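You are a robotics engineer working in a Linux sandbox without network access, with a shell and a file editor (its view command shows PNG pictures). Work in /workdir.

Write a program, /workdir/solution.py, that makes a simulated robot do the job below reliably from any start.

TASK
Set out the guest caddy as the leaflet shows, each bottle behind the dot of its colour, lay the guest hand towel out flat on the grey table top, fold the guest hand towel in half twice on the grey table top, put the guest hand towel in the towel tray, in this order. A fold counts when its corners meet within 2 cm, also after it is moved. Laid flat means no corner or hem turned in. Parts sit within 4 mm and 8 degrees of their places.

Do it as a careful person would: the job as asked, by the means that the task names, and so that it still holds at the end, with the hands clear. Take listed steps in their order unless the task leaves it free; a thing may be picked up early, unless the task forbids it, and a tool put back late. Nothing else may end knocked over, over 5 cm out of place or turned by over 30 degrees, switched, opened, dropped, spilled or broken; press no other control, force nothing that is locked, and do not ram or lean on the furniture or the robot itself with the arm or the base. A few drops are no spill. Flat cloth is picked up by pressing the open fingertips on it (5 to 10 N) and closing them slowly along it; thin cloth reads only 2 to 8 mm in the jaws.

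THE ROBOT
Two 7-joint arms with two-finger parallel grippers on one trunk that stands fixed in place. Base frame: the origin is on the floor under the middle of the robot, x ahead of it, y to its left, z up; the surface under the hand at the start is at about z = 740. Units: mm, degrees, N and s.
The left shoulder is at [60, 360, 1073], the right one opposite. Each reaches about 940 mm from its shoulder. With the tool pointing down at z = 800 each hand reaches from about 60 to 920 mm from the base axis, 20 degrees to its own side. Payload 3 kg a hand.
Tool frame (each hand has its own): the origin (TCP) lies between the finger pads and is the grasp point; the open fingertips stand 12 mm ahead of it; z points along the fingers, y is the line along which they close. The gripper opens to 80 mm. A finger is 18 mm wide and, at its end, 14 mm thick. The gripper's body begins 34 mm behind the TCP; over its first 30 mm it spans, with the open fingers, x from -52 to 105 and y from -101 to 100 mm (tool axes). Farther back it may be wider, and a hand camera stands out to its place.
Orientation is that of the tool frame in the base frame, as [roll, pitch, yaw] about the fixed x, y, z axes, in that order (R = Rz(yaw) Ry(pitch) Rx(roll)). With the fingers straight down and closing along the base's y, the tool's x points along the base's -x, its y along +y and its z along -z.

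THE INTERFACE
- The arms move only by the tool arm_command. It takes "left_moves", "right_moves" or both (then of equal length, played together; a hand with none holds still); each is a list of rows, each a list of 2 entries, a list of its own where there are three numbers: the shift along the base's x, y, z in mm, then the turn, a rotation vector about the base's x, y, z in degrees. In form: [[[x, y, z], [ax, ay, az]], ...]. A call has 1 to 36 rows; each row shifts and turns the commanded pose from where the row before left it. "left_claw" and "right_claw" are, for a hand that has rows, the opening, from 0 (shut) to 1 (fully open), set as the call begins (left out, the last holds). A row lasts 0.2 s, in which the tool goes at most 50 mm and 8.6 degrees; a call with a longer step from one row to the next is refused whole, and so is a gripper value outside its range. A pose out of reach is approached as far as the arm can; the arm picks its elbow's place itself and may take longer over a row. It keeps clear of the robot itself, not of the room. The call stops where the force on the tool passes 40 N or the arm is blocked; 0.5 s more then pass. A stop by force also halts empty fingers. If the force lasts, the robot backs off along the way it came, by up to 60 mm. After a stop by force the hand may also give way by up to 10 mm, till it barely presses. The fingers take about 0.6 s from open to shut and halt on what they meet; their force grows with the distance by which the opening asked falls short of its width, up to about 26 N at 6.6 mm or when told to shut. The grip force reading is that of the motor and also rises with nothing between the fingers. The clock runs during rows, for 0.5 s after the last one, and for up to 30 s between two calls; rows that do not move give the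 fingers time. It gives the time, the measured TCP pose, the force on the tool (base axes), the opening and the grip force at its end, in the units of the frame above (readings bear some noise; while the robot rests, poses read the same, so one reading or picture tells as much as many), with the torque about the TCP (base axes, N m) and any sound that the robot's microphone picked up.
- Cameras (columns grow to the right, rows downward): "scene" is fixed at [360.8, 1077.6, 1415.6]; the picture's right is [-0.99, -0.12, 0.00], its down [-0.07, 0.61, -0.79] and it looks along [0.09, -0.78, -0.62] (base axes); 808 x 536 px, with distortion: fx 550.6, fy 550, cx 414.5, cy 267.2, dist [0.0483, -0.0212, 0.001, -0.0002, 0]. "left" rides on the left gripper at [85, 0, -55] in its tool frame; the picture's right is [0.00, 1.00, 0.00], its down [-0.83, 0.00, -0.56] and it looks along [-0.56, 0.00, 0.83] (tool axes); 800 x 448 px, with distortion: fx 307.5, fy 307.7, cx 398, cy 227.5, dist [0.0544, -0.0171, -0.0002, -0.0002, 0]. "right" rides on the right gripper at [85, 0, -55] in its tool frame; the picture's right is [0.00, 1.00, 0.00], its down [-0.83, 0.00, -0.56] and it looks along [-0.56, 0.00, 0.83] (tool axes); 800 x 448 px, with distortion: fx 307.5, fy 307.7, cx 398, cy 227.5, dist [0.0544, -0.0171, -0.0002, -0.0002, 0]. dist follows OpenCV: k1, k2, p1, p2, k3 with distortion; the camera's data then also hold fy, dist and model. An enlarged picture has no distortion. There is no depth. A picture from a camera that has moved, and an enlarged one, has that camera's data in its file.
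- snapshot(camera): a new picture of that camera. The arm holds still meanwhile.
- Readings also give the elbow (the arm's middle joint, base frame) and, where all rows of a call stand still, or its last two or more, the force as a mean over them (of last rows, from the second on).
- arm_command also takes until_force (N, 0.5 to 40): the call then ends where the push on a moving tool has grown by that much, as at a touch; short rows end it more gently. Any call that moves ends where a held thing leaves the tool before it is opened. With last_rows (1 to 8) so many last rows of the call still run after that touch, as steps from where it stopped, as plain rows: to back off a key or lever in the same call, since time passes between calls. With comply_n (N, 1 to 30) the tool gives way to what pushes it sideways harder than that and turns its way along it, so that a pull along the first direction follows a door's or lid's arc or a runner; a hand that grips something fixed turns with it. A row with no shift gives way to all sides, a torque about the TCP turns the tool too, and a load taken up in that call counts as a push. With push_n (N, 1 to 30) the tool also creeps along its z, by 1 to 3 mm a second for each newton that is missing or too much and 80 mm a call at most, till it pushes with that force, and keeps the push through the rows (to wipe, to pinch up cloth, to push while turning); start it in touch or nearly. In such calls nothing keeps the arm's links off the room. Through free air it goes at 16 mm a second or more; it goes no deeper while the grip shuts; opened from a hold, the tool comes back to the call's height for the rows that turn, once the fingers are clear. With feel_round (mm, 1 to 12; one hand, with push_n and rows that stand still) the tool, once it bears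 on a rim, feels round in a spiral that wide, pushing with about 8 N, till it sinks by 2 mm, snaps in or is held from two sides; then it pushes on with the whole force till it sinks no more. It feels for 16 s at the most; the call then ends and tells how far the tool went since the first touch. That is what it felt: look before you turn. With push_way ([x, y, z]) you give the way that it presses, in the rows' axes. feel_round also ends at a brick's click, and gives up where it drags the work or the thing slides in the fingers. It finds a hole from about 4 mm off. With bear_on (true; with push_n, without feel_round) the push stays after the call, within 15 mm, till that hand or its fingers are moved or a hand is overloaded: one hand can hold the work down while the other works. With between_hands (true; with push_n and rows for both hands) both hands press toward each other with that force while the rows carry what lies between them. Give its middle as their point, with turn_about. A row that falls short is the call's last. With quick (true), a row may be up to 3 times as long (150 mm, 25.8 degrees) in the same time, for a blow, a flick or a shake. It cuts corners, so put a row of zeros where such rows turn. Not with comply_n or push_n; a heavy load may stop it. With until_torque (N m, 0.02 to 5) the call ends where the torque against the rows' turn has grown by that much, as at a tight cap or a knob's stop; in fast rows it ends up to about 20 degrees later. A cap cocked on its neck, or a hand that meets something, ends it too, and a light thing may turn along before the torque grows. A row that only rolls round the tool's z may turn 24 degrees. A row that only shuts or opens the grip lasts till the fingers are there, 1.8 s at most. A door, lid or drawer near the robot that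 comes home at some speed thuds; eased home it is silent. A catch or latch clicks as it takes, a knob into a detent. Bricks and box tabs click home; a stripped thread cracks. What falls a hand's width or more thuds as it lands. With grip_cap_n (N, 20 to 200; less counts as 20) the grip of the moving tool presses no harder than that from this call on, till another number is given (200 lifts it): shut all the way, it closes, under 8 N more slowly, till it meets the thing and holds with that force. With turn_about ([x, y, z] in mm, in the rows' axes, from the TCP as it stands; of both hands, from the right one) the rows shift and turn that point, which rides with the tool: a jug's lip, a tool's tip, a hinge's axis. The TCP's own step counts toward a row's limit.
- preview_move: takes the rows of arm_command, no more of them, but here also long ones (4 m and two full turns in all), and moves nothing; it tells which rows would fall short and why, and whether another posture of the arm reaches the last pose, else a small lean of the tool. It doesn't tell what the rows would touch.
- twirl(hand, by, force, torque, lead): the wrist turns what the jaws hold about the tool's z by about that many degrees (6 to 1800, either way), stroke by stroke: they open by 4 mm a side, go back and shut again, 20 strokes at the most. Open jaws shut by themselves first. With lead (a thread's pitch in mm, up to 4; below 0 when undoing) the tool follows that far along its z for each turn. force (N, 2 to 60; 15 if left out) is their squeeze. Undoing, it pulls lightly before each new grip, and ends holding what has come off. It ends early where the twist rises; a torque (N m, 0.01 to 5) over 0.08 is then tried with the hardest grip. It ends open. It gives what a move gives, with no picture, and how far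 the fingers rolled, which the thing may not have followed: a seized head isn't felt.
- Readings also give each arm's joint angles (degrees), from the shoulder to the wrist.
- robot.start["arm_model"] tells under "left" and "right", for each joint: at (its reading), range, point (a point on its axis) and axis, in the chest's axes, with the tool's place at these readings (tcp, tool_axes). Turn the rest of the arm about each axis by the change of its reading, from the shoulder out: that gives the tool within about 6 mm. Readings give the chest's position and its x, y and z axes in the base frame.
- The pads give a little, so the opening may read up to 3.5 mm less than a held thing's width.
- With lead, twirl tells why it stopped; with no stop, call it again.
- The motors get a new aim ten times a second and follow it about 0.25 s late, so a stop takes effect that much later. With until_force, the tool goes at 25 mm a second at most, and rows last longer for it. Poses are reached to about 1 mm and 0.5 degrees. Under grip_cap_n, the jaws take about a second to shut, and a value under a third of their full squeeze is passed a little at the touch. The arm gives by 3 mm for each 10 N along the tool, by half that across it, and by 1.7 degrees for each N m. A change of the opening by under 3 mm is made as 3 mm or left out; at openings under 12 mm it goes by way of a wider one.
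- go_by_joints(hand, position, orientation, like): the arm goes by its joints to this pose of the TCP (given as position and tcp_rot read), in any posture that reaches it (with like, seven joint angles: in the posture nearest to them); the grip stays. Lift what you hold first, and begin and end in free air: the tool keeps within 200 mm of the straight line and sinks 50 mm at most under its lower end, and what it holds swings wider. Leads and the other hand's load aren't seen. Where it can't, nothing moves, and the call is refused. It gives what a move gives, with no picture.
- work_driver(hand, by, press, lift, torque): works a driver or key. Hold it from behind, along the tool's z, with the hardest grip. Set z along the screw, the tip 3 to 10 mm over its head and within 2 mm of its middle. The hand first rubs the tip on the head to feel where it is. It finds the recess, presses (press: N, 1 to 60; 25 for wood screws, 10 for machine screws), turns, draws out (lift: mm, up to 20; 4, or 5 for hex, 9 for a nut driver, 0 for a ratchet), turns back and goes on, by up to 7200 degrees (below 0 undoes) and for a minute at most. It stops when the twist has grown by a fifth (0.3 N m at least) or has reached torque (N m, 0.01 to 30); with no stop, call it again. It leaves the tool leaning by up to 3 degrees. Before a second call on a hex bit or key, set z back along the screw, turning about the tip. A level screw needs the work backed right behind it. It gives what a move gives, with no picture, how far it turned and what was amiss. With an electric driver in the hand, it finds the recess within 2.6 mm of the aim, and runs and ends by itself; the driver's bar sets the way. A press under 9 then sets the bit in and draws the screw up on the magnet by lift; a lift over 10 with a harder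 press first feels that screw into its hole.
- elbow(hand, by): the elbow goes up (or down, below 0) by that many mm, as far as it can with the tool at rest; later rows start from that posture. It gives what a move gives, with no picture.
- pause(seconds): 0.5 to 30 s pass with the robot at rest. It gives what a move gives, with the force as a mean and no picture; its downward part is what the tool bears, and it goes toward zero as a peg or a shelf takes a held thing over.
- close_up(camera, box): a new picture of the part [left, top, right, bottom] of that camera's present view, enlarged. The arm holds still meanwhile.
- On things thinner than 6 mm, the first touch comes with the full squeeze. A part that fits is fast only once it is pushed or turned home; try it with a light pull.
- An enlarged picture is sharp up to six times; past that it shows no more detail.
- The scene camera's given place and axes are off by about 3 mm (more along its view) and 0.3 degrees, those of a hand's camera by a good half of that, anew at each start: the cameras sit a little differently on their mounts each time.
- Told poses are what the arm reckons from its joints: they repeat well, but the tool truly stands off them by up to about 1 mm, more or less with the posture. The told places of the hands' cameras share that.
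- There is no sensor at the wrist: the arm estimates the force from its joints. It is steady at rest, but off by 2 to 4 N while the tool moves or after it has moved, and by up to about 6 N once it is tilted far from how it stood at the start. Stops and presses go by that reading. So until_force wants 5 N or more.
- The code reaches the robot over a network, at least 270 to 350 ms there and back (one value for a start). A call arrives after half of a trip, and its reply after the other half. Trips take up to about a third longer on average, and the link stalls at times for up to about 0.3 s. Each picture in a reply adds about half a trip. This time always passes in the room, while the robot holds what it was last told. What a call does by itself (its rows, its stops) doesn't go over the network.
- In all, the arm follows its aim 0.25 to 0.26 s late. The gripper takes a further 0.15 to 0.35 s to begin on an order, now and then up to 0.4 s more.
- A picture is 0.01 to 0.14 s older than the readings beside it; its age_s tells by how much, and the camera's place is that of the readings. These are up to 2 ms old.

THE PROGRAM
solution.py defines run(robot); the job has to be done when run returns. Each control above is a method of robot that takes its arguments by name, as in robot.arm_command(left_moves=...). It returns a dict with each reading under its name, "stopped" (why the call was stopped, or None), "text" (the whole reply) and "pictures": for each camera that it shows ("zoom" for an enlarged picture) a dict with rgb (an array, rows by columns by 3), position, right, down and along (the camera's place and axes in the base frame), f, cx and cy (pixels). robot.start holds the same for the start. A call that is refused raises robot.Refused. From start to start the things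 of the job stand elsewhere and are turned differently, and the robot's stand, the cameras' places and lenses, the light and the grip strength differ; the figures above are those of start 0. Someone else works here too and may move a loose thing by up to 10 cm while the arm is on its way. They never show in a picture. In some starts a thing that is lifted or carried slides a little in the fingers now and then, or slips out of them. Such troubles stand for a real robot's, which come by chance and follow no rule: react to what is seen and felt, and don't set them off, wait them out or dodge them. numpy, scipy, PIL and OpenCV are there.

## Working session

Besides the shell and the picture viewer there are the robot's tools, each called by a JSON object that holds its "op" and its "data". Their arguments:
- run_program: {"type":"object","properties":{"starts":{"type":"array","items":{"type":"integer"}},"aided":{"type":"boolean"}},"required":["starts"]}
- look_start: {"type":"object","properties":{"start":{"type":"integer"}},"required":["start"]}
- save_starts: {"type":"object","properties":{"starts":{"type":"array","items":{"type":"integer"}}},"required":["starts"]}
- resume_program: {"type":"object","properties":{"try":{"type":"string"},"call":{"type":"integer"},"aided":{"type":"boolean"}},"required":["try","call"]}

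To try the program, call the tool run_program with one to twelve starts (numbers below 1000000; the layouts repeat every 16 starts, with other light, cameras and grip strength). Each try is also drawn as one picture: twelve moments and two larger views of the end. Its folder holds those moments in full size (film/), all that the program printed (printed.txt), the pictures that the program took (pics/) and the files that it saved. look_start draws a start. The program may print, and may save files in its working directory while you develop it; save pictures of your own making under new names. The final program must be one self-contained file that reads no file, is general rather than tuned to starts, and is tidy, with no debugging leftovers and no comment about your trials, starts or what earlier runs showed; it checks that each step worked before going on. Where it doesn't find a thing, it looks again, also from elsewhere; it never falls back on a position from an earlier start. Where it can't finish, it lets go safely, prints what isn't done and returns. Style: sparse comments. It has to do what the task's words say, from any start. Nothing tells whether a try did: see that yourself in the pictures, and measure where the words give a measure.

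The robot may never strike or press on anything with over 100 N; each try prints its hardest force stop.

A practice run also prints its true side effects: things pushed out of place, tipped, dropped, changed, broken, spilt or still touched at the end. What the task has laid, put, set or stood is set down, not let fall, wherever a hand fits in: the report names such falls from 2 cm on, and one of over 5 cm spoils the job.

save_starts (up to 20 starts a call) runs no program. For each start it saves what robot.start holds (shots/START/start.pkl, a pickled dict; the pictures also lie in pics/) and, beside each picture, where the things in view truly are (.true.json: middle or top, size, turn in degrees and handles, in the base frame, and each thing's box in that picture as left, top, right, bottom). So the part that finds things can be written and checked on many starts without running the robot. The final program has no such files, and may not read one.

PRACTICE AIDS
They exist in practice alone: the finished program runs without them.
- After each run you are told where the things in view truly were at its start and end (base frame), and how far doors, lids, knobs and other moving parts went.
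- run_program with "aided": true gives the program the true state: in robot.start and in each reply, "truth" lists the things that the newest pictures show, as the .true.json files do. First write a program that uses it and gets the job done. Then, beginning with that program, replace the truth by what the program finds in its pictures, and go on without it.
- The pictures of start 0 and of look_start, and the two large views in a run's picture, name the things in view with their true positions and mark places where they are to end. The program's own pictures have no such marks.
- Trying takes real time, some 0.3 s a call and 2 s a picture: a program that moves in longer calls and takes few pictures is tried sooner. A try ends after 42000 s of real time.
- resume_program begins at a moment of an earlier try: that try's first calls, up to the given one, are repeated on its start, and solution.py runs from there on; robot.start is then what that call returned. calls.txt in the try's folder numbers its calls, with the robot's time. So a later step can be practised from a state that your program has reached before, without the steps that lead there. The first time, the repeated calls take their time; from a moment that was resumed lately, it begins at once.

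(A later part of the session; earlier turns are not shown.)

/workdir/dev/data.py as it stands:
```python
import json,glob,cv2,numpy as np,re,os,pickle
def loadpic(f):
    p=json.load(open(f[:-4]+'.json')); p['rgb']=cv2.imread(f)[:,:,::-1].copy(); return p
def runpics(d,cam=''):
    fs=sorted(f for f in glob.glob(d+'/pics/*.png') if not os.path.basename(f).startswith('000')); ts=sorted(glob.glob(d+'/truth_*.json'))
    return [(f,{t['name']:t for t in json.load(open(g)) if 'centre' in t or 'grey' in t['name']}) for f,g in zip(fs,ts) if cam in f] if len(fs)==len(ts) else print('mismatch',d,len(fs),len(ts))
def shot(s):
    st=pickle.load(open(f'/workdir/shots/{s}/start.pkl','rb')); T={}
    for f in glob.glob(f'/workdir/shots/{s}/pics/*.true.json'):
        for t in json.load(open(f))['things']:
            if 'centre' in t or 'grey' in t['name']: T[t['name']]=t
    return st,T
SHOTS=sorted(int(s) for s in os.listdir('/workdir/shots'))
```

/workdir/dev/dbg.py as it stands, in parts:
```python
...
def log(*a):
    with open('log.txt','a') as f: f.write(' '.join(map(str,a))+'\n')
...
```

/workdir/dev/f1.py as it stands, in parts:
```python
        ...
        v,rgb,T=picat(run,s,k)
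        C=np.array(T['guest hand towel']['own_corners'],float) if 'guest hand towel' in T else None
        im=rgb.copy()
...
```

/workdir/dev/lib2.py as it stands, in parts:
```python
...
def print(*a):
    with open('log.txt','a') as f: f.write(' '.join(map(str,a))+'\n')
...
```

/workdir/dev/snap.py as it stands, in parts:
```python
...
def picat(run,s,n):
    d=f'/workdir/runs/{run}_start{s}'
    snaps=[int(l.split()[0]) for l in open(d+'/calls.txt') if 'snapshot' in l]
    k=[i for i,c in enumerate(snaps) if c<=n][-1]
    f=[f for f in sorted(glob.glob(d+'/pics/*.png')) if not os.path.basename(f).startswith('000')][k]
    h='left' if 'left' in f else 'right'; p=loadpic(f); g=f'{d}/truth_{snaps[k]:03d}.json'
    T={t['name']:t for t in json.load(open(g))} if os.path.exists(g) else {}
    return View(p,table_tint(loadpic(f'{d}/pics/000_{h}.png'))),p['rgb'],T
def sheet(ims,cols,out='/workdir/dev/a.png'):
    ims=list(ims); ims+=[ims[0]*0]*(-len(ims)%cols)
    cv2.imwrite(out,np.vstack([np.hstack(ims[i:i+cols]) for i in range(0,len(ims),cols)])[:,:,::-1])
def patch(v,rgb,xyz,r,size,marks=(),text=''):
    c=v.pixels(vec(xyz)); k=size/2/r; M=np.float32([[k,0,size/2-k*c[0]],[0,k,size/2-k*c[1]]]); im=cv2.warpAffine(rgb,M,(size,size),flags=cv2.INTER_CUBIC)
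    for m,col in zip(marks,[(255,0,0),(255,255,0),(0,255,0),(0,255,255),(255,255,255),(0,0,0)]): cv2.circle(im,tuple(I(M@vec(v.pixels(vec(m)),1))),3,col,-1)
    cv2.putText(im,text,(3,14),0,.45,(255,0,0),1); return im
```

{"op": "run_program", "data": {"starts": [144,145,146,147,150,151,153,154,155,156,158,161], "aided": true}}

```text
start 144: the program ran to its end; ended at 206 s after 77 calls; force stops 0; side effects: none; picture: runs/038_start144/film.png
truly, at the start (base frame, mm): guest shampoo bottle middle [392.0, -57.0, 786.0], turned -105.0 degrees; guest conditioner bottle middle [401.0, -124.0, 786.0], turned -81.0 degrees; guest lotion bottle middle [530.0, 4.0, 786.0], turned 49.0 degrees; guest beaker middle [419.0, -332.0, 783.0], turned 76.0 degrees; guest soap dish middle [416.0, -207.0, 748.0], turned -90.0 degrees; guest soap middle [389.0, 15.0, 751.0], turned -128.0 degrees; guest toothbrush middle [327.0, -206.0, 761.0], turned -6.0 degrees; guest hand towel middle [465.0, 258.0, 761.0], its own corners [[486.0, 194.0, 743.0], [562.0, 260.0, 743.0], [552.0, 345.0, 743.0], [307.0, 329.0, 744.0]], 29% lying open; grey table top top [638.0, 200.0, 740.0], turned -90.0 degrees; towel tray top [495.0, 592.0, 746.0], turned -86.0 degrees; toothbrush rest middle [331.0, -182.0, 749.0], turned -96.0 degrees; guest caddy middle [592.0, -160.0, 757.0], turned -90.0 degrees; towel tray middle [495.0, 592.0, 757.0], turned -86.0 degrees
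truly, at the end (base frame, mm): guest shampoo bottle middle [392.0, -57.0, 786.0], turned -105.0 degrees; guest conditioner bottle middle [401.0, -124.0, 786.0], turned -81.0 degrees; guest lotion bottle middle [542.0, -13.0, 755.0], turned 78.0 degrees; guest beaker middle [419.0, -332.0, 783.0], turned 76.0 degrees; guest soap dish middle [416.0, -207.0, 748.0], turned -90.0 degrees; guest soap middle [389.0, 15.0, 751.0], turned -128.0 degrees; guest toothbrush middle [327.0, -206.0, 761.0], turned -6.0 degrees; guest hand towel middle [552.0, 249.0, 746.0], its own corners [[655.0, 104.0, 743.0], [638.0, 397.0, 743.0], [645.0, 400.0, 750.0], [656.0, 104.0, 757.0]], 51% lying open; grey table top top [638.0, 200.0, 740.0], turned -90.0 degrees; towel tray top [495.0, 592.0, 746.0], turned -86.0 degrees

start 145: the program ran to its end; ended at 185 s after 78 calls; force stops 0; side effects: none; picture: runs/038_start145/film.png
truly, at the start (base frame, mm): guest shampoo bottle middle [536.0, -304.0, 786.0], turned -77.0 degrees; guest conditioner bottle middle [527.0, -399.0, 786.0], turned -119.0 degrees; guest lotion bottle middle [709.0, -120.0, 786.0], turned 60.0 degrees; guest beaker middle [669.0, -528.0, 783.0], turned -93.0 degrees; guest soap dish middle [504.0, -160.0, 748.0], turned -106.0 degrees; guest soap middle [586.0, -470.0, 751.0], turned -98.0 degrees; guest toothbrush middle [471.0, -354.0, 761.0], turned 4.0 degrees; guest hand towel middle [665.0, 56.0, 762.0], its own corners [[708.0, -6.0, 743.0], [769.0, 61.0, 743.0], [714.0, 187.0, 743.0], [489.0, 79.0, 751.0]], 32% lying open; grey table top top [738.0, 0.0, 740.0], turned -90.0 degrees; towel tray top [702.0, 367.0, 746.0], turned -100.0 degrees; toothbrush rest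 middle [470.0, -330.0, 749.0], turned -86.0 degrees; towel tray middle [702.0, 367.0, 757.0], turned -100.0 degrees; guest caddy middle [692.0, -360.0, 757.0], turned -90.0 degrees
truly, at the end (base frame, mm): guest shampoo bottle middle [536.0, -304.0, 786.0], turned -77.0 degrees; guest conditioner bottle middle [527.0, -399.0, 786.0], turned -119.0 degrees; guest lotion bottle middle [709.0, -120.0, 786.0], turned 60.0 degrees; guest beaker middle [669.0, -528.0, 783.0], turned -93.0 degrees; guest soap dish middle [504.0, -160.0, 748.0], turned -106.0 degrees; guest soap middle [586.0, -470.0, 751.0], turned -98.0 degrees; guest toothbrush middle [471.0, -354.0, 761.0], turned 4.0 degrees; guest hand towel middle [544.0, 33.0, 751.0], its own corners [[628.0, -14.0, 755.0], [656.0, -27.0, 743.0], [620.0, -99.0, 743.0], [651.0, 11.0, 761.0]], 34% lying open; grey table top top [738.0, 0.0, 740.0], turned -90.0 degrees; guest caddy middle [692.0, -360.0, 757.0], turned -90.0 degrees; toothbrush rest middle [470.0, -330.0, 749.0], turned -86.0 degrees; caddy leaflet middle [922.0, -384.0, 873.0], turned -86.0 degrees

start 146: the program ran to its end; ended at 254 s after 104 calls; force stops 0; side effects: none; picture: runs/038_start146/film.png
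truly, at the start (base frame, mm): guest shampoo bottle middle [456.0, -272.0, 786.0], turned -75.0 degrees; guest conditioner bottle middle [504.0, -356.0, 786.0], turned -73.0 degrees; guest lotion bottle middle [627.0, -190.0, 786.0], turned 150.0 degrees; guest beaker middle [405.0, -534.0, 783.0], turned -145.0 degrees; guest soap dish middle [499.0, -125.0, 748.0], turned 168.0 degrees; guest soap middle [524.0, -474.0, 751.0], turned 98.0 degrees; guest toothbrush middle [399.0, -397.0, 761.0], turned 2.0 degrees; guest hand towel middle [534.0, -11.0, 763.0], its own corners [[572.0, -74.0, 743.0], [634.0, 4.0, 743.0], [595.0, 107.0, 743.0], [361.0, 25.0, 748.0]], 31% lying open; grey table top top [688.0, 0.0, 740.0], turned -90.0 degrees; towel tray top [576.0, 376.0, 746.0], turned -85.0 degrees; toothbrush rest middle [400.0, -373.0, 749.0], turned -88.0 degrees; towel tray middle [576.0, 376.0, 757.0], turned -85.0 degrees; guest caddy middle [642.0, -360.0, 757.0], turned -90.0 degrees
truly, at the end (base frame, mm): guest shampoo bottle middle [456.0, -272.0, 786.0], turned -75.0 degrees; guest conditioner bottle middle [504.0, -356.0, 786.0], turned -73.0 degrees; guest lotion bottle middle [627.0, -190.0, 786.0], turned 150.0 degrees; guest beaker middle [405.0, -534.0, 783.0], turned -145.0 degrees; guest soap dish middle [499.0, -125.0, 748.0], turned 168.0 degrees; guest soap middle [524.0, -474.0, 751.0], turned 98.0 degrees; guest toothbrush middle [399.0, -397.0, 761.0], turned 2.0 degrees; guest hand towel middle [580.0, 385.0, 758.0], its own corners [[693.0, 326.0, 761.0], [691.0, 370.0, 749.0], [678.0, 318.0, 749.0], [678.0, 319.0, 754.0]], 28% lying open; grey table top top [688.0, 0.0, 740.0], turned -90.0 degrees; towel tray top [576.0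, 376.0, 746.0], turned -85.0 degrees; towel tray middle [576.0, 376.0, 757.0], turned -85.0 degrees

start 147: the program ran to its end; ended at 257 s after 105 calls; force stops 0; side effects: none; picture: runs/038_start147/film.png
truly, at the start (base frame, mm): guest shampoo bottle middle [403.0, -168.0, 786.0], turned -92.0 degrees; guest conditioner bottle middle [491.0, -310.0, 786.0], turned -75.0 degrees; guest lotion bottle middle [489.0, -104.0, 786.0], turned 80.0 degrees; guest beaker middle [482.0, -374.0, 783.0], turned 179.0 degrees; guest soap dish middle [374.0, -439.0, 748.0], turned 0.0 degrees; guest soap middle [457.0, -239.0, 751.0], turned -39.0 degrees; guest toothbrush middle [331.0, -274.0, 761.0], turned -35.0 degrees; guest hand towel middle [467.0, 102.0, 761.0], its own corners [[466.0, 32.0, 743.0], [560.0, 66.0, 743.0], [583.0, 159.0, 743.0], [339.0, 221.0, 748.0]], 30% lying open; grey table top top [638.0, 100.0, 740.0], turned -90.0 degrees; caddy leaflet middle [802.0, -173.0, 873.0], turned -92.0 degrees; guest caddy middle [592.0, -260.0, 757.0], turned -90.0 degrees; toothbrush rest middle [345.0, -255.0, 749.0], turned -125.0 degrees; towel tray middle [488.0, 505.0, 757.0], turned -81.0 degrees
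truly, at the end (base frame, mm): guest shampoo bottle middle [403.0, -168.0, 786.0], turned -92.0 degrees; guest conditioner bottle middle [491.0, -310.0, 786.0], turned -75.0 degrees; guest lotion bottle middle [489.0, -104.0, 786.0], turned 80.0 degrees; guest beaker middle [482.0, -374.0, 783.0], turned 179.0 degrees; guest soap dish middle [374.0, -439.0, 748.0], turned 0.0 degrees; guest soap middle [457.0, -239.0, 751.0], turned -39.0 degrees; guest toothbrush middle [331.0, -274.0, 761.0], turned -35.0 degrees; guest hand towel middle [486.0, 511.0, 761.0], its own corners [[602.0, 489.0, 749.0], [591.0, 530.0, 771.0], [586.0, 522.0, 761.0], [614.0, 460.0, 749.0]], 29% lying open; grey table top top [638.0, 100.0, 740.0], turned -90.0 degrees; towel tray middle [488.0, 505.0, 757.0], turned -81.0 degrees

start 150: the program ran to its end; ended at 261 s after 109 calls; force stops 0; side effects: none; picture: runs/038_start150/film.png
truly, at the start (base frame, mm): guest shampoo bottle middle [527.0, -347.0, 786.0], turned -116.0 degrees; guest conditioner bottle middle [572.0, -422.0, 786.0], turned -62.0 degrees; guest lotion bottle middle [544.0, -259.0, 786.0], turned -116.0 degrees; guest beaker middle [485.0, -512.0, 783.0], turned -132.0 degrees; guest soap dish middle [505.0, -194.0, 748.0], turned -174.0 degrees; guest soap middle [613.0, -581.0, 751.0], turned -149.0 degrees; guest toothbrush middle [460.0, -369.0, 761.0], turned 8.0 degrees; guest hand towel middle [559.0, 25.0, 762.0], its own corners [[569.0, -43.0, 743.0], [658.0, 7.0, 743.0], [660.0, 98.0, 743.0], [413.0, 118.0, 752.0]], 30% lying open; grey table top top [738.0, 0.0, 740.0], turned -90.0 degrees; towel tray top [644.0, 352.0, 746.0], turned -68.0 degrees; toothbrush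 rest middle [458.0, -345.0, 749.0], turned -82.0 degrees; towel tray middle [644.0, 352.0, 757.0], turned -68.0 degrees; guest caddy middle [692.0, -360.0, 757.0], turned -90.0 degrees
truly, at the end (base frame, mm): guest shampoo bottle middle [527.0, -347.0, 786.0], turned -116.0 degrees; guest conditioner bottle middle [572.0, -422.0, 786.0], turned -62.0 degrees; guest lotion bottle middle [544.0, -259.0, 786.0], turned -116.0 degrees; guest beaker middle [485.0, -512.0, 783.0], turned -132.0 degrees; guest soap dish middle [505.0, -194.0, 748.0], turned -174.0 degrees; guest soap middle [613.0, -581.0, 751.0], turned -149.0 degrees; guest toothbrush middle [460.0, -369.0, 761.0], turned 8.0 degrees; guest hand towel middle [641.0, 359.0, 761.0], its own corners [[749.0, 348.0, 749.0], [761.0, 342.0, 764.0], [755.0, 328.0, 757.0], [759.0, 337.0, 756.0]], 26% lying open; grey table top top [738.0, 0.0, 740.0], turned -90.0 degrees; towel tray top [644.0, 352.0, 746.0], turned -68.0 degrees; towel tray middle [644.0, 352.0, 757.0], turned -68.0 degrees

start 151: the program ran to its end; ended at 258 s after 103 calls; force stops 0; side effects: none; picture: runs/038_start151/film.png
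truly, at the start (base frame, mm): guest shampoo bottle middle [517.0, -238.0, 786.0], turned -74.0 degrees; guest conditioner bottle middle [457.0, -206.0, 786.0], turned -107.0 degrees; guest lotion bottle middle [632.0, -84.0, 786.0], turned -81.0 degrees; guest beaker middle [518.0, -423.0, 783.0], turned -135.0 degrees; guest soap dish middle [443.0, -84.0, 748.0], turned -19.0 degrees; guest soap middle [459.0, -317.0, 751.0], turned -97.0 degrees; guest toothbrush middle [390.0, -254.0, 761.0], turned 3.0 degrees; guest hand towel middle [560.0, 168.0, 761.0], its own corners [[583.0, 101.0, 743.0], [658.0, 165.0, 743.0], [643.0, 267.0, 743.0], [400.0, 240.0, 750.0]], 31% lying open; grey table top top [688.0, 100.0, 740.0], turned -90.0 degrees; towel tray top [634.0, 421.0, 746.0], turned -79.0 degrees; guest caddy middle [642.0, -260.0, 757.0], turned -90.0 degrees; towel tray middle [634.0, 421.0, 757.0], turned -79.0 degrees; toothbrush rest middle [390.0, -230.0, 749.0], turned -87.0 degrees; caddy leaflet middle [878.0, -207.0, 873.0], turned -90.0 degrees
truly, at the end (base frame, mm): guest shampoo bottle middle [517.0, -238.0, 786.0], turned -74.0 degrees; guest conditioner bottle middle [457.0, -206.0, 786.0], turned -107.0 degrees; guest lotion bottle middle [632.0, -84.0, 786.0], turned -81.0 degrees; guest beaker middle [518.0, -423.0, 783.0], turned -135.0 degrees; guest soap dish middle [443.0, -84.0, 748.0], turned -19.0 degrees; guest soap middle [459.0, -317.0, 751.0], turned -97.0 degrees; guest toothbrush middle [390.0, -254.0, 761.0], turned 3.0 degrees; guest hand towel middle [627.0, 430.0, 758.0], its own corners [[719.0, 382.0, 769.0], [716.0, 390.0, 749.0], [747.0, 372.0, 749.0], [750.0, 387.0, 755.0]], 28% lying open; grey table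 top top [688.0, 100.0, 740.0], turned -90.0 degrees; towel tray top [634.0, 421.0, 746.0], turned -79.0 degrees; towel tray middle [634.0, 421.0, 757.0], turned -79.0 degrees

start 153: the program ran to its end; ended at 243 s after 99 calls; force stops 0; side effects: none; picture: runs/038_start153/film.png
truly, at the start (base frame, mm): guest shampoo bottle middle [537.0, -326.0, 786.0], turned -88.0 degrees; guest conditioner bottle middle [518.0, -406.0, 786.0], turned -104.0 degrees; guest lotion bottle middle [649.0, -196.0, 786.0], turned -76.0 degrees; guest beaker middle [404.0, -519.0, 783.0], turned -141.0 degrees; guest soap dish middle [461.0, -320.0, 748.0], turned -79.0 degrees; guest soap middle [451.0, -432.0, 751.0], turned -84.0 degrees; guest toothbrush middle [380.0, -381.0, 761.0], turned -10.0 degrees; guest hand towel middle [541.0, -5.0, 762.0], its own corners [[577.0, -67.0, 743.0], [646.0, 13.0, 743.0], [619.0, 90.0, 743.0], [368.0, 38.0, 750.0]], 31% lying open; grey table top top [688.0, 0.0, 740.0], turned -90.0 degrees; towel tray top [629.0, 373.0, 746.0], turned -69.0 degrees; guest caddy middle [642.0, -360.0, 757.0], turned -90.0 degrees; toothbrush rest middle [385.0, -357.0, 749.0], turned -100.0 degrees; caddy leaflet middle [885.0, -298.0, 873.0], turned -94.0 degrees; towel tray middle [629.0, 373.0, 757.0], turned -69.0 degrees
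truly, at the end (base frame, mm): guest shampoo bottle middle [537.0, -326.0, 786.0], turned -88.0 degrees; guest conditioner bottle middle [518.0, -406.0, 786.0], turned -104.0 degrees; guest lotion bottle middle [649.0, -196.0, 786.0], turned -76.0 degrees; guest beaker middle [404.0, -519.0, 783.0], turned -141.0 degrees; guest soap dish middle [461.0, -320.0, 748.0], turned -79.0 degrees; guest soap middle [451.0, -432.0, 751.0], turned -84.0 degrees; guest toothbrush middle [380.0, -381.0, 761.0], turned -10.0 degrees; guest hand towel middle [631.0, 383.0, 758.0], its own corners [[754.0, 362.0, 761.0], [746.0, 390.0, 749.0], [746.0, 345.0, 749.0], [743.0, 344.0, 755.0]], 28% lying open; grey table top top [688.0, 0.0, 740.0], turned -90.0 degrees; towel tray top [629.0, 373.0, 746.0], turned -69.0 degrees; towel tray middle [629.0, 373.0, 757.0], turned -69.0 degrees

start 154: the program ran to its end; ended at 267 s after 107 calls; force stops 0; side effects: none; picture: runs/038_start154/film.png
truly, at the start (base frame, mm): guest shampoo bottle middle [525.0, -312.0, 786.0], turned -56.0 degrees; guest conditioner bottle middle [574.0, -410.0, 786.0], turned -112.0 degrees; guest lotion bottle middle [462.0, -221.0, 786.0], turned 67.0 degrees; guest beaker middle [473.0, -513.0, 783.0], turned -128.0 degrees; guest soap dish middle [558.0, -151.0, 748.0], turned 177.0 degrees; guest soap middle [648.0, -562.0, 751.0], turned -40.0 degrees; guest toothbrush middle [443.0, -365.0, 761.0], turned -14.0 degrees; guest hand towel middle [576.0, -14.0, 762.0], its own corners [[592.0, -81.0, 743.0], [677.0, -26.0, 743.0], [666.0, 76.0, 743.0], [423.0, 66.0, 747.0]], 29% lying open; grey table top top [738.0, 0.0, 740.0], turned -90.0 degrees; towel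 tray top [710.0, 375.0, 746.0], turned -68.0 degrees; guest caddy middle [692.0, -360.0, 757.0], turned -90.0 degrees; toothbrush rest middle [450.0, -342.0, 749.0], turned -104.0 degrees; towel tray middle [710.0, 375.0, 757.0], turned -68.0 degrees; caddy leaflet middle [965.0, -326.0, 873.0], turned -90.0 degrees
truly, at the end (base frame, mm): guest shampoo bottle middle [525.0, -312.0, 786.0], turned -56.0 degrees; guest conditioner bottle middle [574.0, -410.0, 786.0], turned -112.0 degrees; guest lotion bottle middle [462.0, -221.0, 786.0], turned 67.0 degrees; guest beaker middle [473.0, -513.0, 783.0], turned -128.0 degrees; guest soap dish middle [558.0, -151.0, 748.0], turned 177.0 degrees; guest soap middle [648.0, -562.0, 751.0], turned -40.0 degrees; guest toothbrush middle [443.0, -365.0, 761.0], turned -14.0 degrees; guest hand towel middle [704.0, 378.0, 759.0], its own corners [[823.0, 371.0, 749.0], [826.0, 365.0, 761.0], [818.0, 358.0, 757.0], [823.0, 354.0, 749.0]], 27% lying open; towel tray top [710.0, 375.0, 746.0], turned -68.0 degrees; towel tray middle [710.0, 375.0, 757.0], turned -68.0 degrees

start 155: the program ran to its end; ended at 254 s after 104 calls; force stops 0; side effects: none; picture: runs/038_start155/film.png
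truly, at the start (base frame, mm): guest shampoo bottle middle [463.0, -386.0, 786.0], turned -68.0 degrees; guest conditioner bottle middle [537.0, -498.0, 786.0], turned 90.0 degrees; guest lotion bottle middle [633.0, -244.0, 786.0], turned -102.0 degrees; guest beaker middle [435.0, -598.0, 783.0], turned -54.0 degrees; guest soap dish middle [478.0, -240.0, 748.0], turned -113.0 degrees; guest soap middle [613.0, -631.0, 751.0], turned 162.0 degrees; guest toothbrush middle [398.0, -417.0, 761.0], turned -5.0 degrees; guest hand towel middle [600.0, -21.0, 762.0], its own corners [[631.0, -81.0, 743.0], [697.0, -11.0, 743.0], [682.0, 72.0, 743.0], [441.0, 40.0, 752.0]], 29% lying open; grey table top top [688.0, -50.0, 740.0], turned -90.0 degrees; towel tray top [575.0, 300.0, 746.0], turned -113.0 degrees; towel tray middle [575.0, 300.0, 757.0], turned -113.0 degrees; toothbrush rest middle [401.0, -393.0, 749.0], turned -95.0 degrees; guest caddy middle [642.0, -410.0, 757.0], turned -90.0 degrees
truly, at the end (base frame, mm): guest shampoo bottle middle [463.0, -386.0, 786.0], turned -68.0 degrees; guest conditioner bottle middle [537.0, -498.0, 786.0], turned 90.0 degrees; guest lotion bottle middle [633.0, -244.0, 786.0], turned -102.0 degrees; guest beaker middle [435.0, -598.0, 783.0], turned -54.0 degrees; guest soap dish middle [478.0, -240.0, 748.0], turned -113.0 degrees; guest soap middle [613.0, -631.0, 751.0], turned 162.0 degrees; guest toothbrush middle [398.0, -417.0, 761.0], turned -5.0 degrees; guest hand towel middle [469.0, -65.0, 754.0], its own corners [[560.0, -140.0, 752.0], [589.0, -93.0, 743.0], [564.0, -139.0, 743.0], [556.0, -135.0, 749.0]], 28% lying open; grey table top top [688.0, -50.0, 740.0], turned -90.0 degrees; guest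 caddy middle [642.0, -410.0, 757.0], turned -90.0 degrees; toothbrush rest middle [401.0, -393.0, 749.0], turned -95.0 degrees; caddy leaflet middle [871.0, -447.0, 873.0], turned -94.0 degrees; towel tray middle [575.0, 300.0, 757.0], turned -113.0 degrees

start 156: the program ran to its end; ended at 17 s after 7 calls; force stops 0; side effects: none; picture: runs/038_start156/film.png
truly, at the start (base frame, mm): guest shampoo bottle middle [420.0, -263.0, 786.0], turned 42.0 degrees; guest conditioner bottle middle [478.0, -254.0, 786.0], turned -104.0 degrees; guest lotion bottle middle [578.0, -95.0, 786.0], turned -59.0 degrees; guest beaker middle [452.0, -367.0, 783.0], turned 167.0 degrees; guest soap dish middle [427.0, -493.0, 748.0], turned 138.0 degrees; guest soap middle [363.0, -28.0, 751.0], turned 154.0 degrees; guest toothbrush middle [329.0, -253.0, 761.0], turned -23.0 degrees; guest hand towel middle [524.0, 149.0, 762.0], its own corners [[556.0, 87.0, 743.0], [619.0, 161.0, 743.0], [591.0, 258.0, 743.0], [350.0, 191.0, 750.0]], 31% lying open; grey table top top [638.0, 100.0, 740.0], turned -90.0 degrees; towel tray top [583.0, 475.0, 746.0], turned -76.0 degrees; guest caddy middle [592.0, -260.0, 757.0], turned -90.0 degrees; caddy leaflet middle [795.0, -218.0, 873.0], turned -83.0 degrees; toothbrush rest middle [339.0, -232.0, 749.0], turned -113.0 degrees
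truly, at the end (base frame, mm): guest shampoo bottle middle [420.0, -263.0, 786.0], turned 42.0 degrees; guest conditioner bottle middle [478.0, -254.0, 786.0], turned -104.0 degrees; guest lotion bottle middle [578.0, -95.0, 786.0], turned -59.0 degrees; guest beaker middle [452.0, -367.0, 783.0], turned 167.0 degrees; guest soap dish middle [427.0, -493.0, 748.0], turned 138.0 degrees; guest soap middle [363.0, -28.0, 751.0], turned 154.0 degrees; guest toothbrush middle [329.0, -253.0, 761.0], turned -23.0 degrees; guest hand towel middle [524.0, 149.0, 762.0], its own corners [[556.0, 87.0, 743.0], [619.0, 161.0, 743.0], [591.0, 258.0, 743.0], [350.0, 191.0, 750.0]], 31% lying open; grey table top top [638.0, 100.0, 740.0], turned -90.0 degrees; towel tray top [583.0, 475.0, 746.0], turned -76.0 degrees; guest caddy middle [592.0, -260.0, 757.0], turned -90.0 degrees; caddy leaflet middle [795.0, -218.0, 873.0], turned -83.0 degrees; toothbrush rest middle [339.0, -232.0, 749.0], turned -113.0 degrees

start 158: the program ran to its end; ended at 140 s after 51 calls; force stops 0; side effects: none; picture: runs/038_start158/film.png
truly, at the start (base frame, mm): guest shampoo bottle middle [348.0, -100.0, 786.0], turned -17.0 degrees; guest conditioner bottle middle [383.0, -300.0, 786.0], turned -146.0 degrees; guest lotion bottle middle [438.0, -33.0, 786.0], turned 175.0 degrees; guest beaker middle [305.0, -399.0, 783.0], turned -75.0 degrees; guest soap dish middle [352.0, -14.0, 748.0], turned -147.0 degrees; guest soap middle [342.0, -167.0, 751.0], turned 94.0 degrees; guest toothbrush middle [287.0, -214.0, 761.0], turned 0.0 degrees; guest hand towel middle [445.0, 213.0, 761.0], its own corners [[448.0, 145.0, 743.0], [541.0, 188.0, 743.0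], [555.0, 268.0, 743.0], [309.0, 320.0, 748.0]], 30% lying open; grey table top top [588.0, 150.0, 740.0], turned -90.0 degrees; towel tray top [449.0, 557.0, 746.0], turned -61.0 degrees; caddy leaflet middle [765.0, -162.0, 873.0], turned -89.0 degrees; guest caddy middle [542.0, -210.0, 757.0], turned -90.0 degrees; towel tray middle [449.0, 557.0, 757.0], turned -61.0 degrees
truly, at the end (base frame, mm): guest shampoo bottle middle [348.0, -100.0, 786.0], turned -17.0 degrees; guest conditioner bottle middle [383.0, -300.0, 786.0], turned -146.0 degrees; guest lotion bottle middle [438.0, -33.0, 786.0], turned 175.0 degrees; guest beaker middle [305.0, -399.0, 783.0], turned -75.0 degrees; guest soap dish middle [352.0, -14.0, 748.0], turned -147.0 degrees; guest soap middle [342.0, -167.0, 751.0], turned 94.0 degrees; guest toothbrush middle [287.0, -214.0, 761.0], turned 0.0 degrees; guest hand towel middle [559.0, 183.0, 755.0], its own corners [[448.0, 239.0, 749.0], [726.0, 233.0, 743.0], [708.0, 224.0, 743.0], [429.0, 218.0, 752.0]], 34% lying open; grey table top top [588.0, 150.0, 740.0], turned -90.0 degrees; towel tray top [449.0, 557.0, 746.0], turned -61.0 degrees; toothbrush rest middle [288.0, -190.0, 749.0], turned -90.0 degrees; guest caddy middle [542.0, -210.0, 757.0], turned -90.0 degrees; towel tray middle [449.0, 557.0, 757.0], turned -61.0 degrees

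start 161: the program ran to its end; ended at 261 s after 102 calls; force stops 0; side effects: none; picture: runs/038_start161/film.png
truly, at the start (base frame, mm): guest shampoo bottle middle [536.0, -304.0, 786.0], turned -77.0 degrees; guest conditioner bottle middle [527.0, -399.0, 786.0], turned -119.0 degrees; guest lotion bottle middle [709.0, -120.0, 786.0], turned 60.0 degrees; guest beaker middle [669.0, -528.0, 783.0], turned -93.0 degrees; guest soap dish middle [504.0, -160.0, 748.0], turned -106.0 degrees; guest soap middle [586.0, -470.0, 751.0], turned -98.0 degrees; guest toothbrush middle [471.0, -354.0, 761.0], turned 4.0 degrees; guest hand towel middle [665.0, 56.0, 762.0], its own corners [[708.0, -6.0, 743.0], [769.0, 61.0, 743.0], [714.0, 187.0, 743.0], [489.0, 79.0, 751.0]], 32% lying open; grey table top top [738.0, 0.0, 740.0], turned -90.0 degrees; towel tray top [702.0, 367.0, 746.0], turned -100.0 degrees; guest caddy middle [692.0, -360.0, 757.0], turned -90.0 degrees; toothbrush rest middle [470.0, -330.0, 749.0], turned -86.0 degrees; caddy leaflet middle [922.0, -384.0, 873.0], turned -86.0 degrees; towel tray middle [702.0, 367.0, 757.0], turned -100.0 degrees
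truly, at the end (base frame, mm): guest shampoo bottle middle [536.0, -304.0, 786.0], turned -77.0 degrees; guest conditioner bottle middle [527.0, -399.0, 786.0], turned -119.0 degrees; guest lotion bottle middle [709.0, -120.0, 786.0], turned 60.0 degrees; guest beaker middle [669.0, -528.0, 783.0], turned -93.0 degrees; guest soap dish middle [504.0, -160.0, 748.0], turned -106.0 degrees; guest soap middle [586.0, -470.0, 751.0], turned -98.0 degrees; guest toothbrush middle [471.0, -354.0, 761.0], turned 4.0 degrees; guest hand towel middle [706.0, 371.0, 759.0], its own corners [[796.0, 285.0, 759.0], [810.0, 315.0, 749.0], [782.0, 276.0, 749.0], [783.0, 285.0, 755.0]], 28% lying open; towel tray top [702.0, 367.0, 746.0], turned -100.0 degrees; towel tray middle [702.0, 367.0, 757.0], turned -100.0 degrees
```

```bash
cd /workdir; for d in runs/038_*; do echo "== $d"; grep -E "^P[12]|ridge|pinched|hanging|landed|touched|seen|over |ERR|CRASH|lost|SHORT|no stroke|L2/2" $d/log.txt | sed 's/\] \[(\[.*//; s/{.pinch.: {}, //' | cut -c1-130; done
```

```text
== runs/038_start144
P1 L 0 [3, 25, 110, 20] mid [0, -1]
62 172.5 ridge [4.6, 4.6
  SHORT 63 176.5 right hand out of reach, approached as far as the arm can row 15 (row 15: the arm is stretched; short by 28.0 mm 
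    touched [[46, 0, 0], [38, -293, 0], [0, -287, 0]] [663, 105, 743]
73 202.3 ERR1 [1, 0, 14] [7, -3, 7] True
P2 'low': 30, 'aim': 0, 'dip': 25, 'run': 100, 'pace': 20}
no stroke [inf, inf]
no stroke [inf, inf]
== runs/038_start145
P1 L 1 [7, 25, 110, 45] mid [-1, 0]
35 99.2 ridge [4.5, 4.5
    touched [[-22, 24, -6], [-6, -271, -5], [-20, -292, -8]] [670, -58, 751]
44 121.2 ERR1 [-23, 24, -7] [9, 20, 5] True
P2 'low': 24, 'aim': 0, 'dip': 25, 'run': 100, 'pace': 20}
56 144.8 pinch -> True  L2/2 d56 gap[5.9, 6.6
    pinched [[-10, -20, -5], [11, 249, 7], [-2, 245, 0]] [626, 210, 749]
    hanging [[-22, 5, -12], [10, 9, 239], [-9, 15, 248]] [650, -69, 755]
    landed [[-34, 73, 0], [-6, -149, 110], [-23, -140, 120]] [658, -20, 743]
   seen None
   seen None
    over [[-34, 70, 0], [-3, -57, 23], [-22, -58, 23]] [655, -28, 743]
78 184.5 ERR2 [[-36, 72, 3], [-5, -38, 21], [-28, -13, 15]] 114
== runs/038_start146
P1 L 2 [3, 40, 160, 20] mid [-4, 0]
38 107.7 ridge [4.3, 4.6
    touched [[11, 5, 4], [1, -290, 5], [-10, -293, 0]] [620, -55, 743]
47 133.6 ERR1 [11, 4, 5] [8, 3, 5] True
P2 'low': 30, 'aim': 0, 'dip': 25, 'run': 100, 'pace': 20}
61 163.1 pinch -> True  L2/2 d56 gap[9.4, 9.8
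    pinched [[-7, -3, -5], [12, 240, -1], [23, 241, 9]] [562, 239, 748]
    hanging [[-10, 44, -17], [-12, 27, 240], [-1, 27, 250]] [589, -37, 760]
    landed [[-20, 51, 0], [-29, -146, 118], [-18, -145, 128]] [591, -4, 743]
   seen [[-9, -54], [3, -50]]
   seen [[1, 0], [7, 0]]
    over [[-18, 51, 0], [-31, 2, 27], [-20, 3, 37]] [590, -2, 743]
83 203.3 ERR2 [[-18, 51, 3], [-30, 44, 9], [-19, 48, 23]] 54
104 253.4 ERR3 [[-18, 51, 9], [-18, 50, 14], [-2, 44, 21]] 54
== runs/038_start147
P1 L 3 [7, 40, 160, 20] mid [-1, 2]
41 117.3 ridge [4.8, 4.7
    touched [[9, -14, 6], [-10, -307, 5], [-2, -294, 0]] [647, 25, 743]
50 141.7 ERR1 [7, -13, 5] [-10, -15, 7] True
P2 'low': 24, 'aim': 0, 'dip': 40, 'run': 140, 'pace': 20}
64 172.6 pinch -> True  L2/2 d56 gap[6.8, 9.1
    pinched [[10, 15, -7], [0, 258, 2], [1, 263, 30]] [611, 330, 750]
    hanging [[5, 41, 1], [20, 14, 263], [20, 15, 292]] [589, 28, 743]
    landed [[-2, 23, 0], [21, -164, 123], [22, -163, 152]] [592, 80, 743]
   seen None
   seen None
    over [[-2, 22, 0], [16, -73, 26], [17, -71, 54]] [591, 80, 743]
86 215.3 ERR2 [[-3, 23, 3], [15, -46, 16], [20, -51, 23]] 77
105 256.4 ERR3 [[7, 31, 9], [-11, -35, 21], [-4, -42, 31]] 74
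== runs/038_start150
P1 L 6 [3, 25, 110, 45] mid [-2, 1]
43 112.6 ridge [4.5, 4.6
    touched [[8, -3, 4], [3, -296, 1], [-7, -294, 0]] [651, -125, 743]
52 137.0 ERR1 [7, -3, 6] [9, -2, 5] True
P2 'low': 30, 'aim': 0, 'dip': 40, 'run': 140, 'pace': 20}
66 168.4 pinch -> True  L2/2 d56 gap[9.8, 6.1
    pinched [[-9, 2, -6], [-15, 249, -7], [-8, 247, 4]] [629, 170, 749]
    hanging [[-2, 5, -2], [-25, 37, 234], [-15, 27, 248]] [631, -111, 760]
    landed [[-8, 20, 3], [-24, -142, 110], [-15, -151, 124]] [632, -60, 745]
   seen [[-1, -24], [6, -36]]
   seen [[-3, 0], [-5, -2]]
    over [[-9, 20, 3], [-25, -17, 18], [-14, -26, 31]] [632, -62, 745]
88 210.6 ERR2 [[-8, 20, 7], [-24, 23, 9], [-13, 21, 18]] 33
109 260.9 ERR3 [[5, 14, 16], [-2, 21, 17], [9, 10, 24]] 21
== runs/038_start151
P1 L 7 [7, 25, 110, 20] mid [0, -1]
40 122.0 ridge [5.1, 4.8
    touched [[-23, 1, 0], [-16, -293, 1], [10, -294, -7]] [607, -24, 750]
49 146.8 ERR1 [-25, 1, -3] [-30, 1, 3] True
P2 'low': 24, 'aim': 0, 'dip': 40, 'run': 140, 'pace': 20}
63 176.8 pinch -> True  L2/2 d56 gap[5.8, 10.8
    pinched [[30, -1, -2], [17, 240, 3], [-12, 241, 44]] [553, 266, 749]
    hanging [[32, 30, 0], [1, 8, 248], [-31, 21, 279]] [568, -32, 759]
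    landed [[31, 18, 0], [6, -152, 124], [-26, -140, 156]] [569, 39, 743]
   seen [[26, -29], [13, -40]]
   seen [[2, -9], [-1, 3]]
    over [[28, 21, 0], [26, -33, 26], [-4, -31, 65]] [572, 28, 743]
84 217.1 ERR2 [[29, 21, 3], [29, 9, 10], [-1, 8, 19]] 36
103 257.3 ERR3 [[27, 23, 9], [33, 9, 15], [1, 8, 29]] 36
== runs/038_start153
P1 L 9 [3, 40, 160, 20] mid [-1, -1]
37 105.0 ridge [4.5, 4.6
    touched [[15, 0, 3], [4, -293, 5], [-4, -295, 0]] [610, -116, 743]
46 129.5 ERR1 [12, 1, 5] [4, 1, 6] True
P2 'low': 30, 'aim': 0, 'dip': 25, 'run': 100, 'pace': 45}
57 151.9 pinch -> True  L2/2 d56 gap[10.0, 10.2
    pinched [[-5, -1, -6], [-3, 246, 1], [10, 248, 6]] [567, 177, 749]
    hanging [[4, 47, -15], [-4, 28, 244], [9, 29, 249]] [567, -104, 758]
    landed [[-17, 46, 0], [-20, -147, 121], [-7, -146, 126]] [581, -72, 743]
   seen [[-5, -52], [6, -44]]
   seen [[0, -2], [3, 5]]
    over [[-18, 45, 0], [-25, -3, 29], [-13, -1, 34]] [582, -73, 743]
78 188.6 ERR2 [[-18, 46, 3], [-28, 40, 10], [-16, 40, 23]] 49
99 242.4 ERR3 [[-16, 42, 9], [-19, 42, 15], [-3, 29, 21]] 46
== runs/038_start154
P1 L 10 [7, 40, 160, 45] mid [-3, -3]
44 122.5 ridge [4.5, 4.5
    touched [[6, -2, 6], [3, -296, 8], [-6, -297, 0]] [701, -103, 743]
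53 146.4 ERR1 [5, -2, 6] [8, 1, 8] True
P2 'low': 24, 'aim': 0, 'dip': 25, 'run': 100, 'pace': 45}
64 169.2 pinch -> True  L2/2 d56 gap[11.5, 13.1
    pinched [[-8, -1, -7], [-12, 249, -4], [-7, 250, 8]] [680, 190, 752]
    hanging [[-13, 25, -9], [-23, 3, 247], [-17, -3, 259]] [685, -117, 752]
    landed [[-14, 20, 1], [-12, -146, 117], [-6, -146, 130]] [677, -60, 743]
   seen [[-2, -31], [-9, -16]]
   seen [[-4, -3], [1, 0]]
    over [[-14, 20, 2], [-19, -26, 19], [-14, -26, 33]] [677, -63, 743]
86 208.7 ERR2 [[-14, 21, 4], [-25, 15, 11], [-19, 18, 23]] 29
107 266.7 ERR3 [[-6, 16, 9], [-9, 10, 17], [1, 7, 21]] 17
== runs/038_start155
P1 L 11 [3, 25, 110, 20] mid [-1, -2]
40 111.5 ridge [4.7, 4.9
    touched [[14, -1, 2], [1, -293, 4], [-9, -294, 0]] [611, -163, 743]
49 133.8 ERR1 [10, -1, 6] [8, -1, 6] True
P2 'low': 30, 'aim': 0, 'dip': 25, 'run': 100, 'pace': 45}
  SHORT 60 160.0 right hand out of reach, approached as far as the arm can row 1 (row 1: joint 3, 6 at its end (1 is at the should
66 172.6 pinch -> False  L2/2 d56 gap[10.6, 0.0
82 212.4 pinch -> True  L2/2 d56 gap[10.1, 11.3
    pinched [[-8, 0, -6], [18, 239, -5], [25, 240, 1]] [555, 139, 749]
    hanging [[-8, 56, -19], [6, 45, 237], [12, 45, 242]] [576, -116, 762]
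    landed [[-24, 46, 0], [-29, -137, 117], [-23, -136, 123]] [589, -93, 743]
   seen [[-11, -31], [-12, -48]]
   seen [[-2, 1], [0, -1]]
    over [[-24, 46, 0], [-31, 3, 25], [-25, 4, 31]] [589, -93, 743]
104 253.0 ERR2 [[-25, 46, 3], [-33, 42, 9], [-29, 47, 12]] 55
== runs/038_start156
CRASH Traceback (most recent call last):
== runs/038_start158
P1 L 14 [3, 40, 160, 45] mid [-3, -1]
45 120.1 ridge [4.5, 4.5
  SHORT 46 124.2 right hand out of reach, approached as far as the arm can row 15 (row 15: the arm is stretched; short by 15.0 mm 
lost [4.5, 4.5]
== runs/038_start161
P1 L 1 [7, 25, 110, 45] mid [-3, -1]
37 104.4 ridge [4.4, 4.6
    touched [[12, 3, 2], [2, -292, 4], [-8, -294, 0]] [673, -73, 743]
46 129.7 ERR1 [9, 4, 5] [7, 1, 5] True
P2 'low': 24, 'aim': 0, 'dip': 25, 'run': 100, 'pace': 20}
58 155.3 pinch -> True  L2/2 d56 gap[9.3, 10.9
    pinched [[-7, -2, -5], [9, 246, 1], [17, 247, 11]] [629, 224, 748]
    hanging [[-8, 33, -15], [-18, 8, 243], [-10, 6, 252]] [662, -75, 758]
    landed [[-16, 44, 0], [-27, -149, 119], [-18, -149, 128]] [660, -28, 743]
   seen [[0, -55], [6, -48]]
   seen [[1, -1], [6, 3]]
    over [[-16, 44, 0], [-22, -4, 21], [-13, -3, 31]] [660, -29, 743]
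81 202.0 ERR2 [[-15, 45, 3], [-25, 36, 11], [-15, 37, 18]] 47
102 260.6 ERR3 [[-20, 43, 9], [-21, 34, 15], [-8, 32, 19]] 48
```

```bash
cd /workdir/dev; tail -5 ../runs/038_start156/log.txt; python - <<'E'
from snap import *
ims=[]
for s in (146,153,150,154):
    d=f'/workdir/runs/038_start{s}'
    snaps=[int(l.split()[0]) for l in open(d+'/calls.txt') if 'snapshot' in l]
    n0=[int(l.split()[0]) for l in open(d+'/log.txt') if 'L2/2' in l][-1]
    ns=[n for n in snaps if n>n0]; print(s,ns)
    for n in (ns[1],ns[2],ns[3],ns[4],ns[9]):
        v,rgb,T=picat('038',s,n); C=np.array(T['guest hand towel']['own_corners'],float); C=C[np.argsort(C[:,2])]
        ims.append(patch(v,rgb,C[:2].mean(0)-(30,0,0),130,340,C,f'{s} {n}'))
sheet(ims,5)
E
```

```text
  File "solution.py", line 2499, in layout
    t=SPY.truth.get('towel tray'); c=vec(t['centre'][:2]) if t else b.tray[:2,3]
                                                                    ~~~~~~^^^^^^
TypeError: 'NoneType' object is not subscriptable

146 [62, 65, 68, 69, 70, 72, 73, 75, 81, 83, 102, 104]
153 [58, 60, 63, 64, 65, 67, 68, 70, 76, 78, 97, 99]
150 [67, 69, 72, 73, 74, 76, 77, 79, 86, 88, 107, 109]
154 [65, 68, 71, 72, 73, 75, 76, 78, 84, 86, 105, 107]
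```

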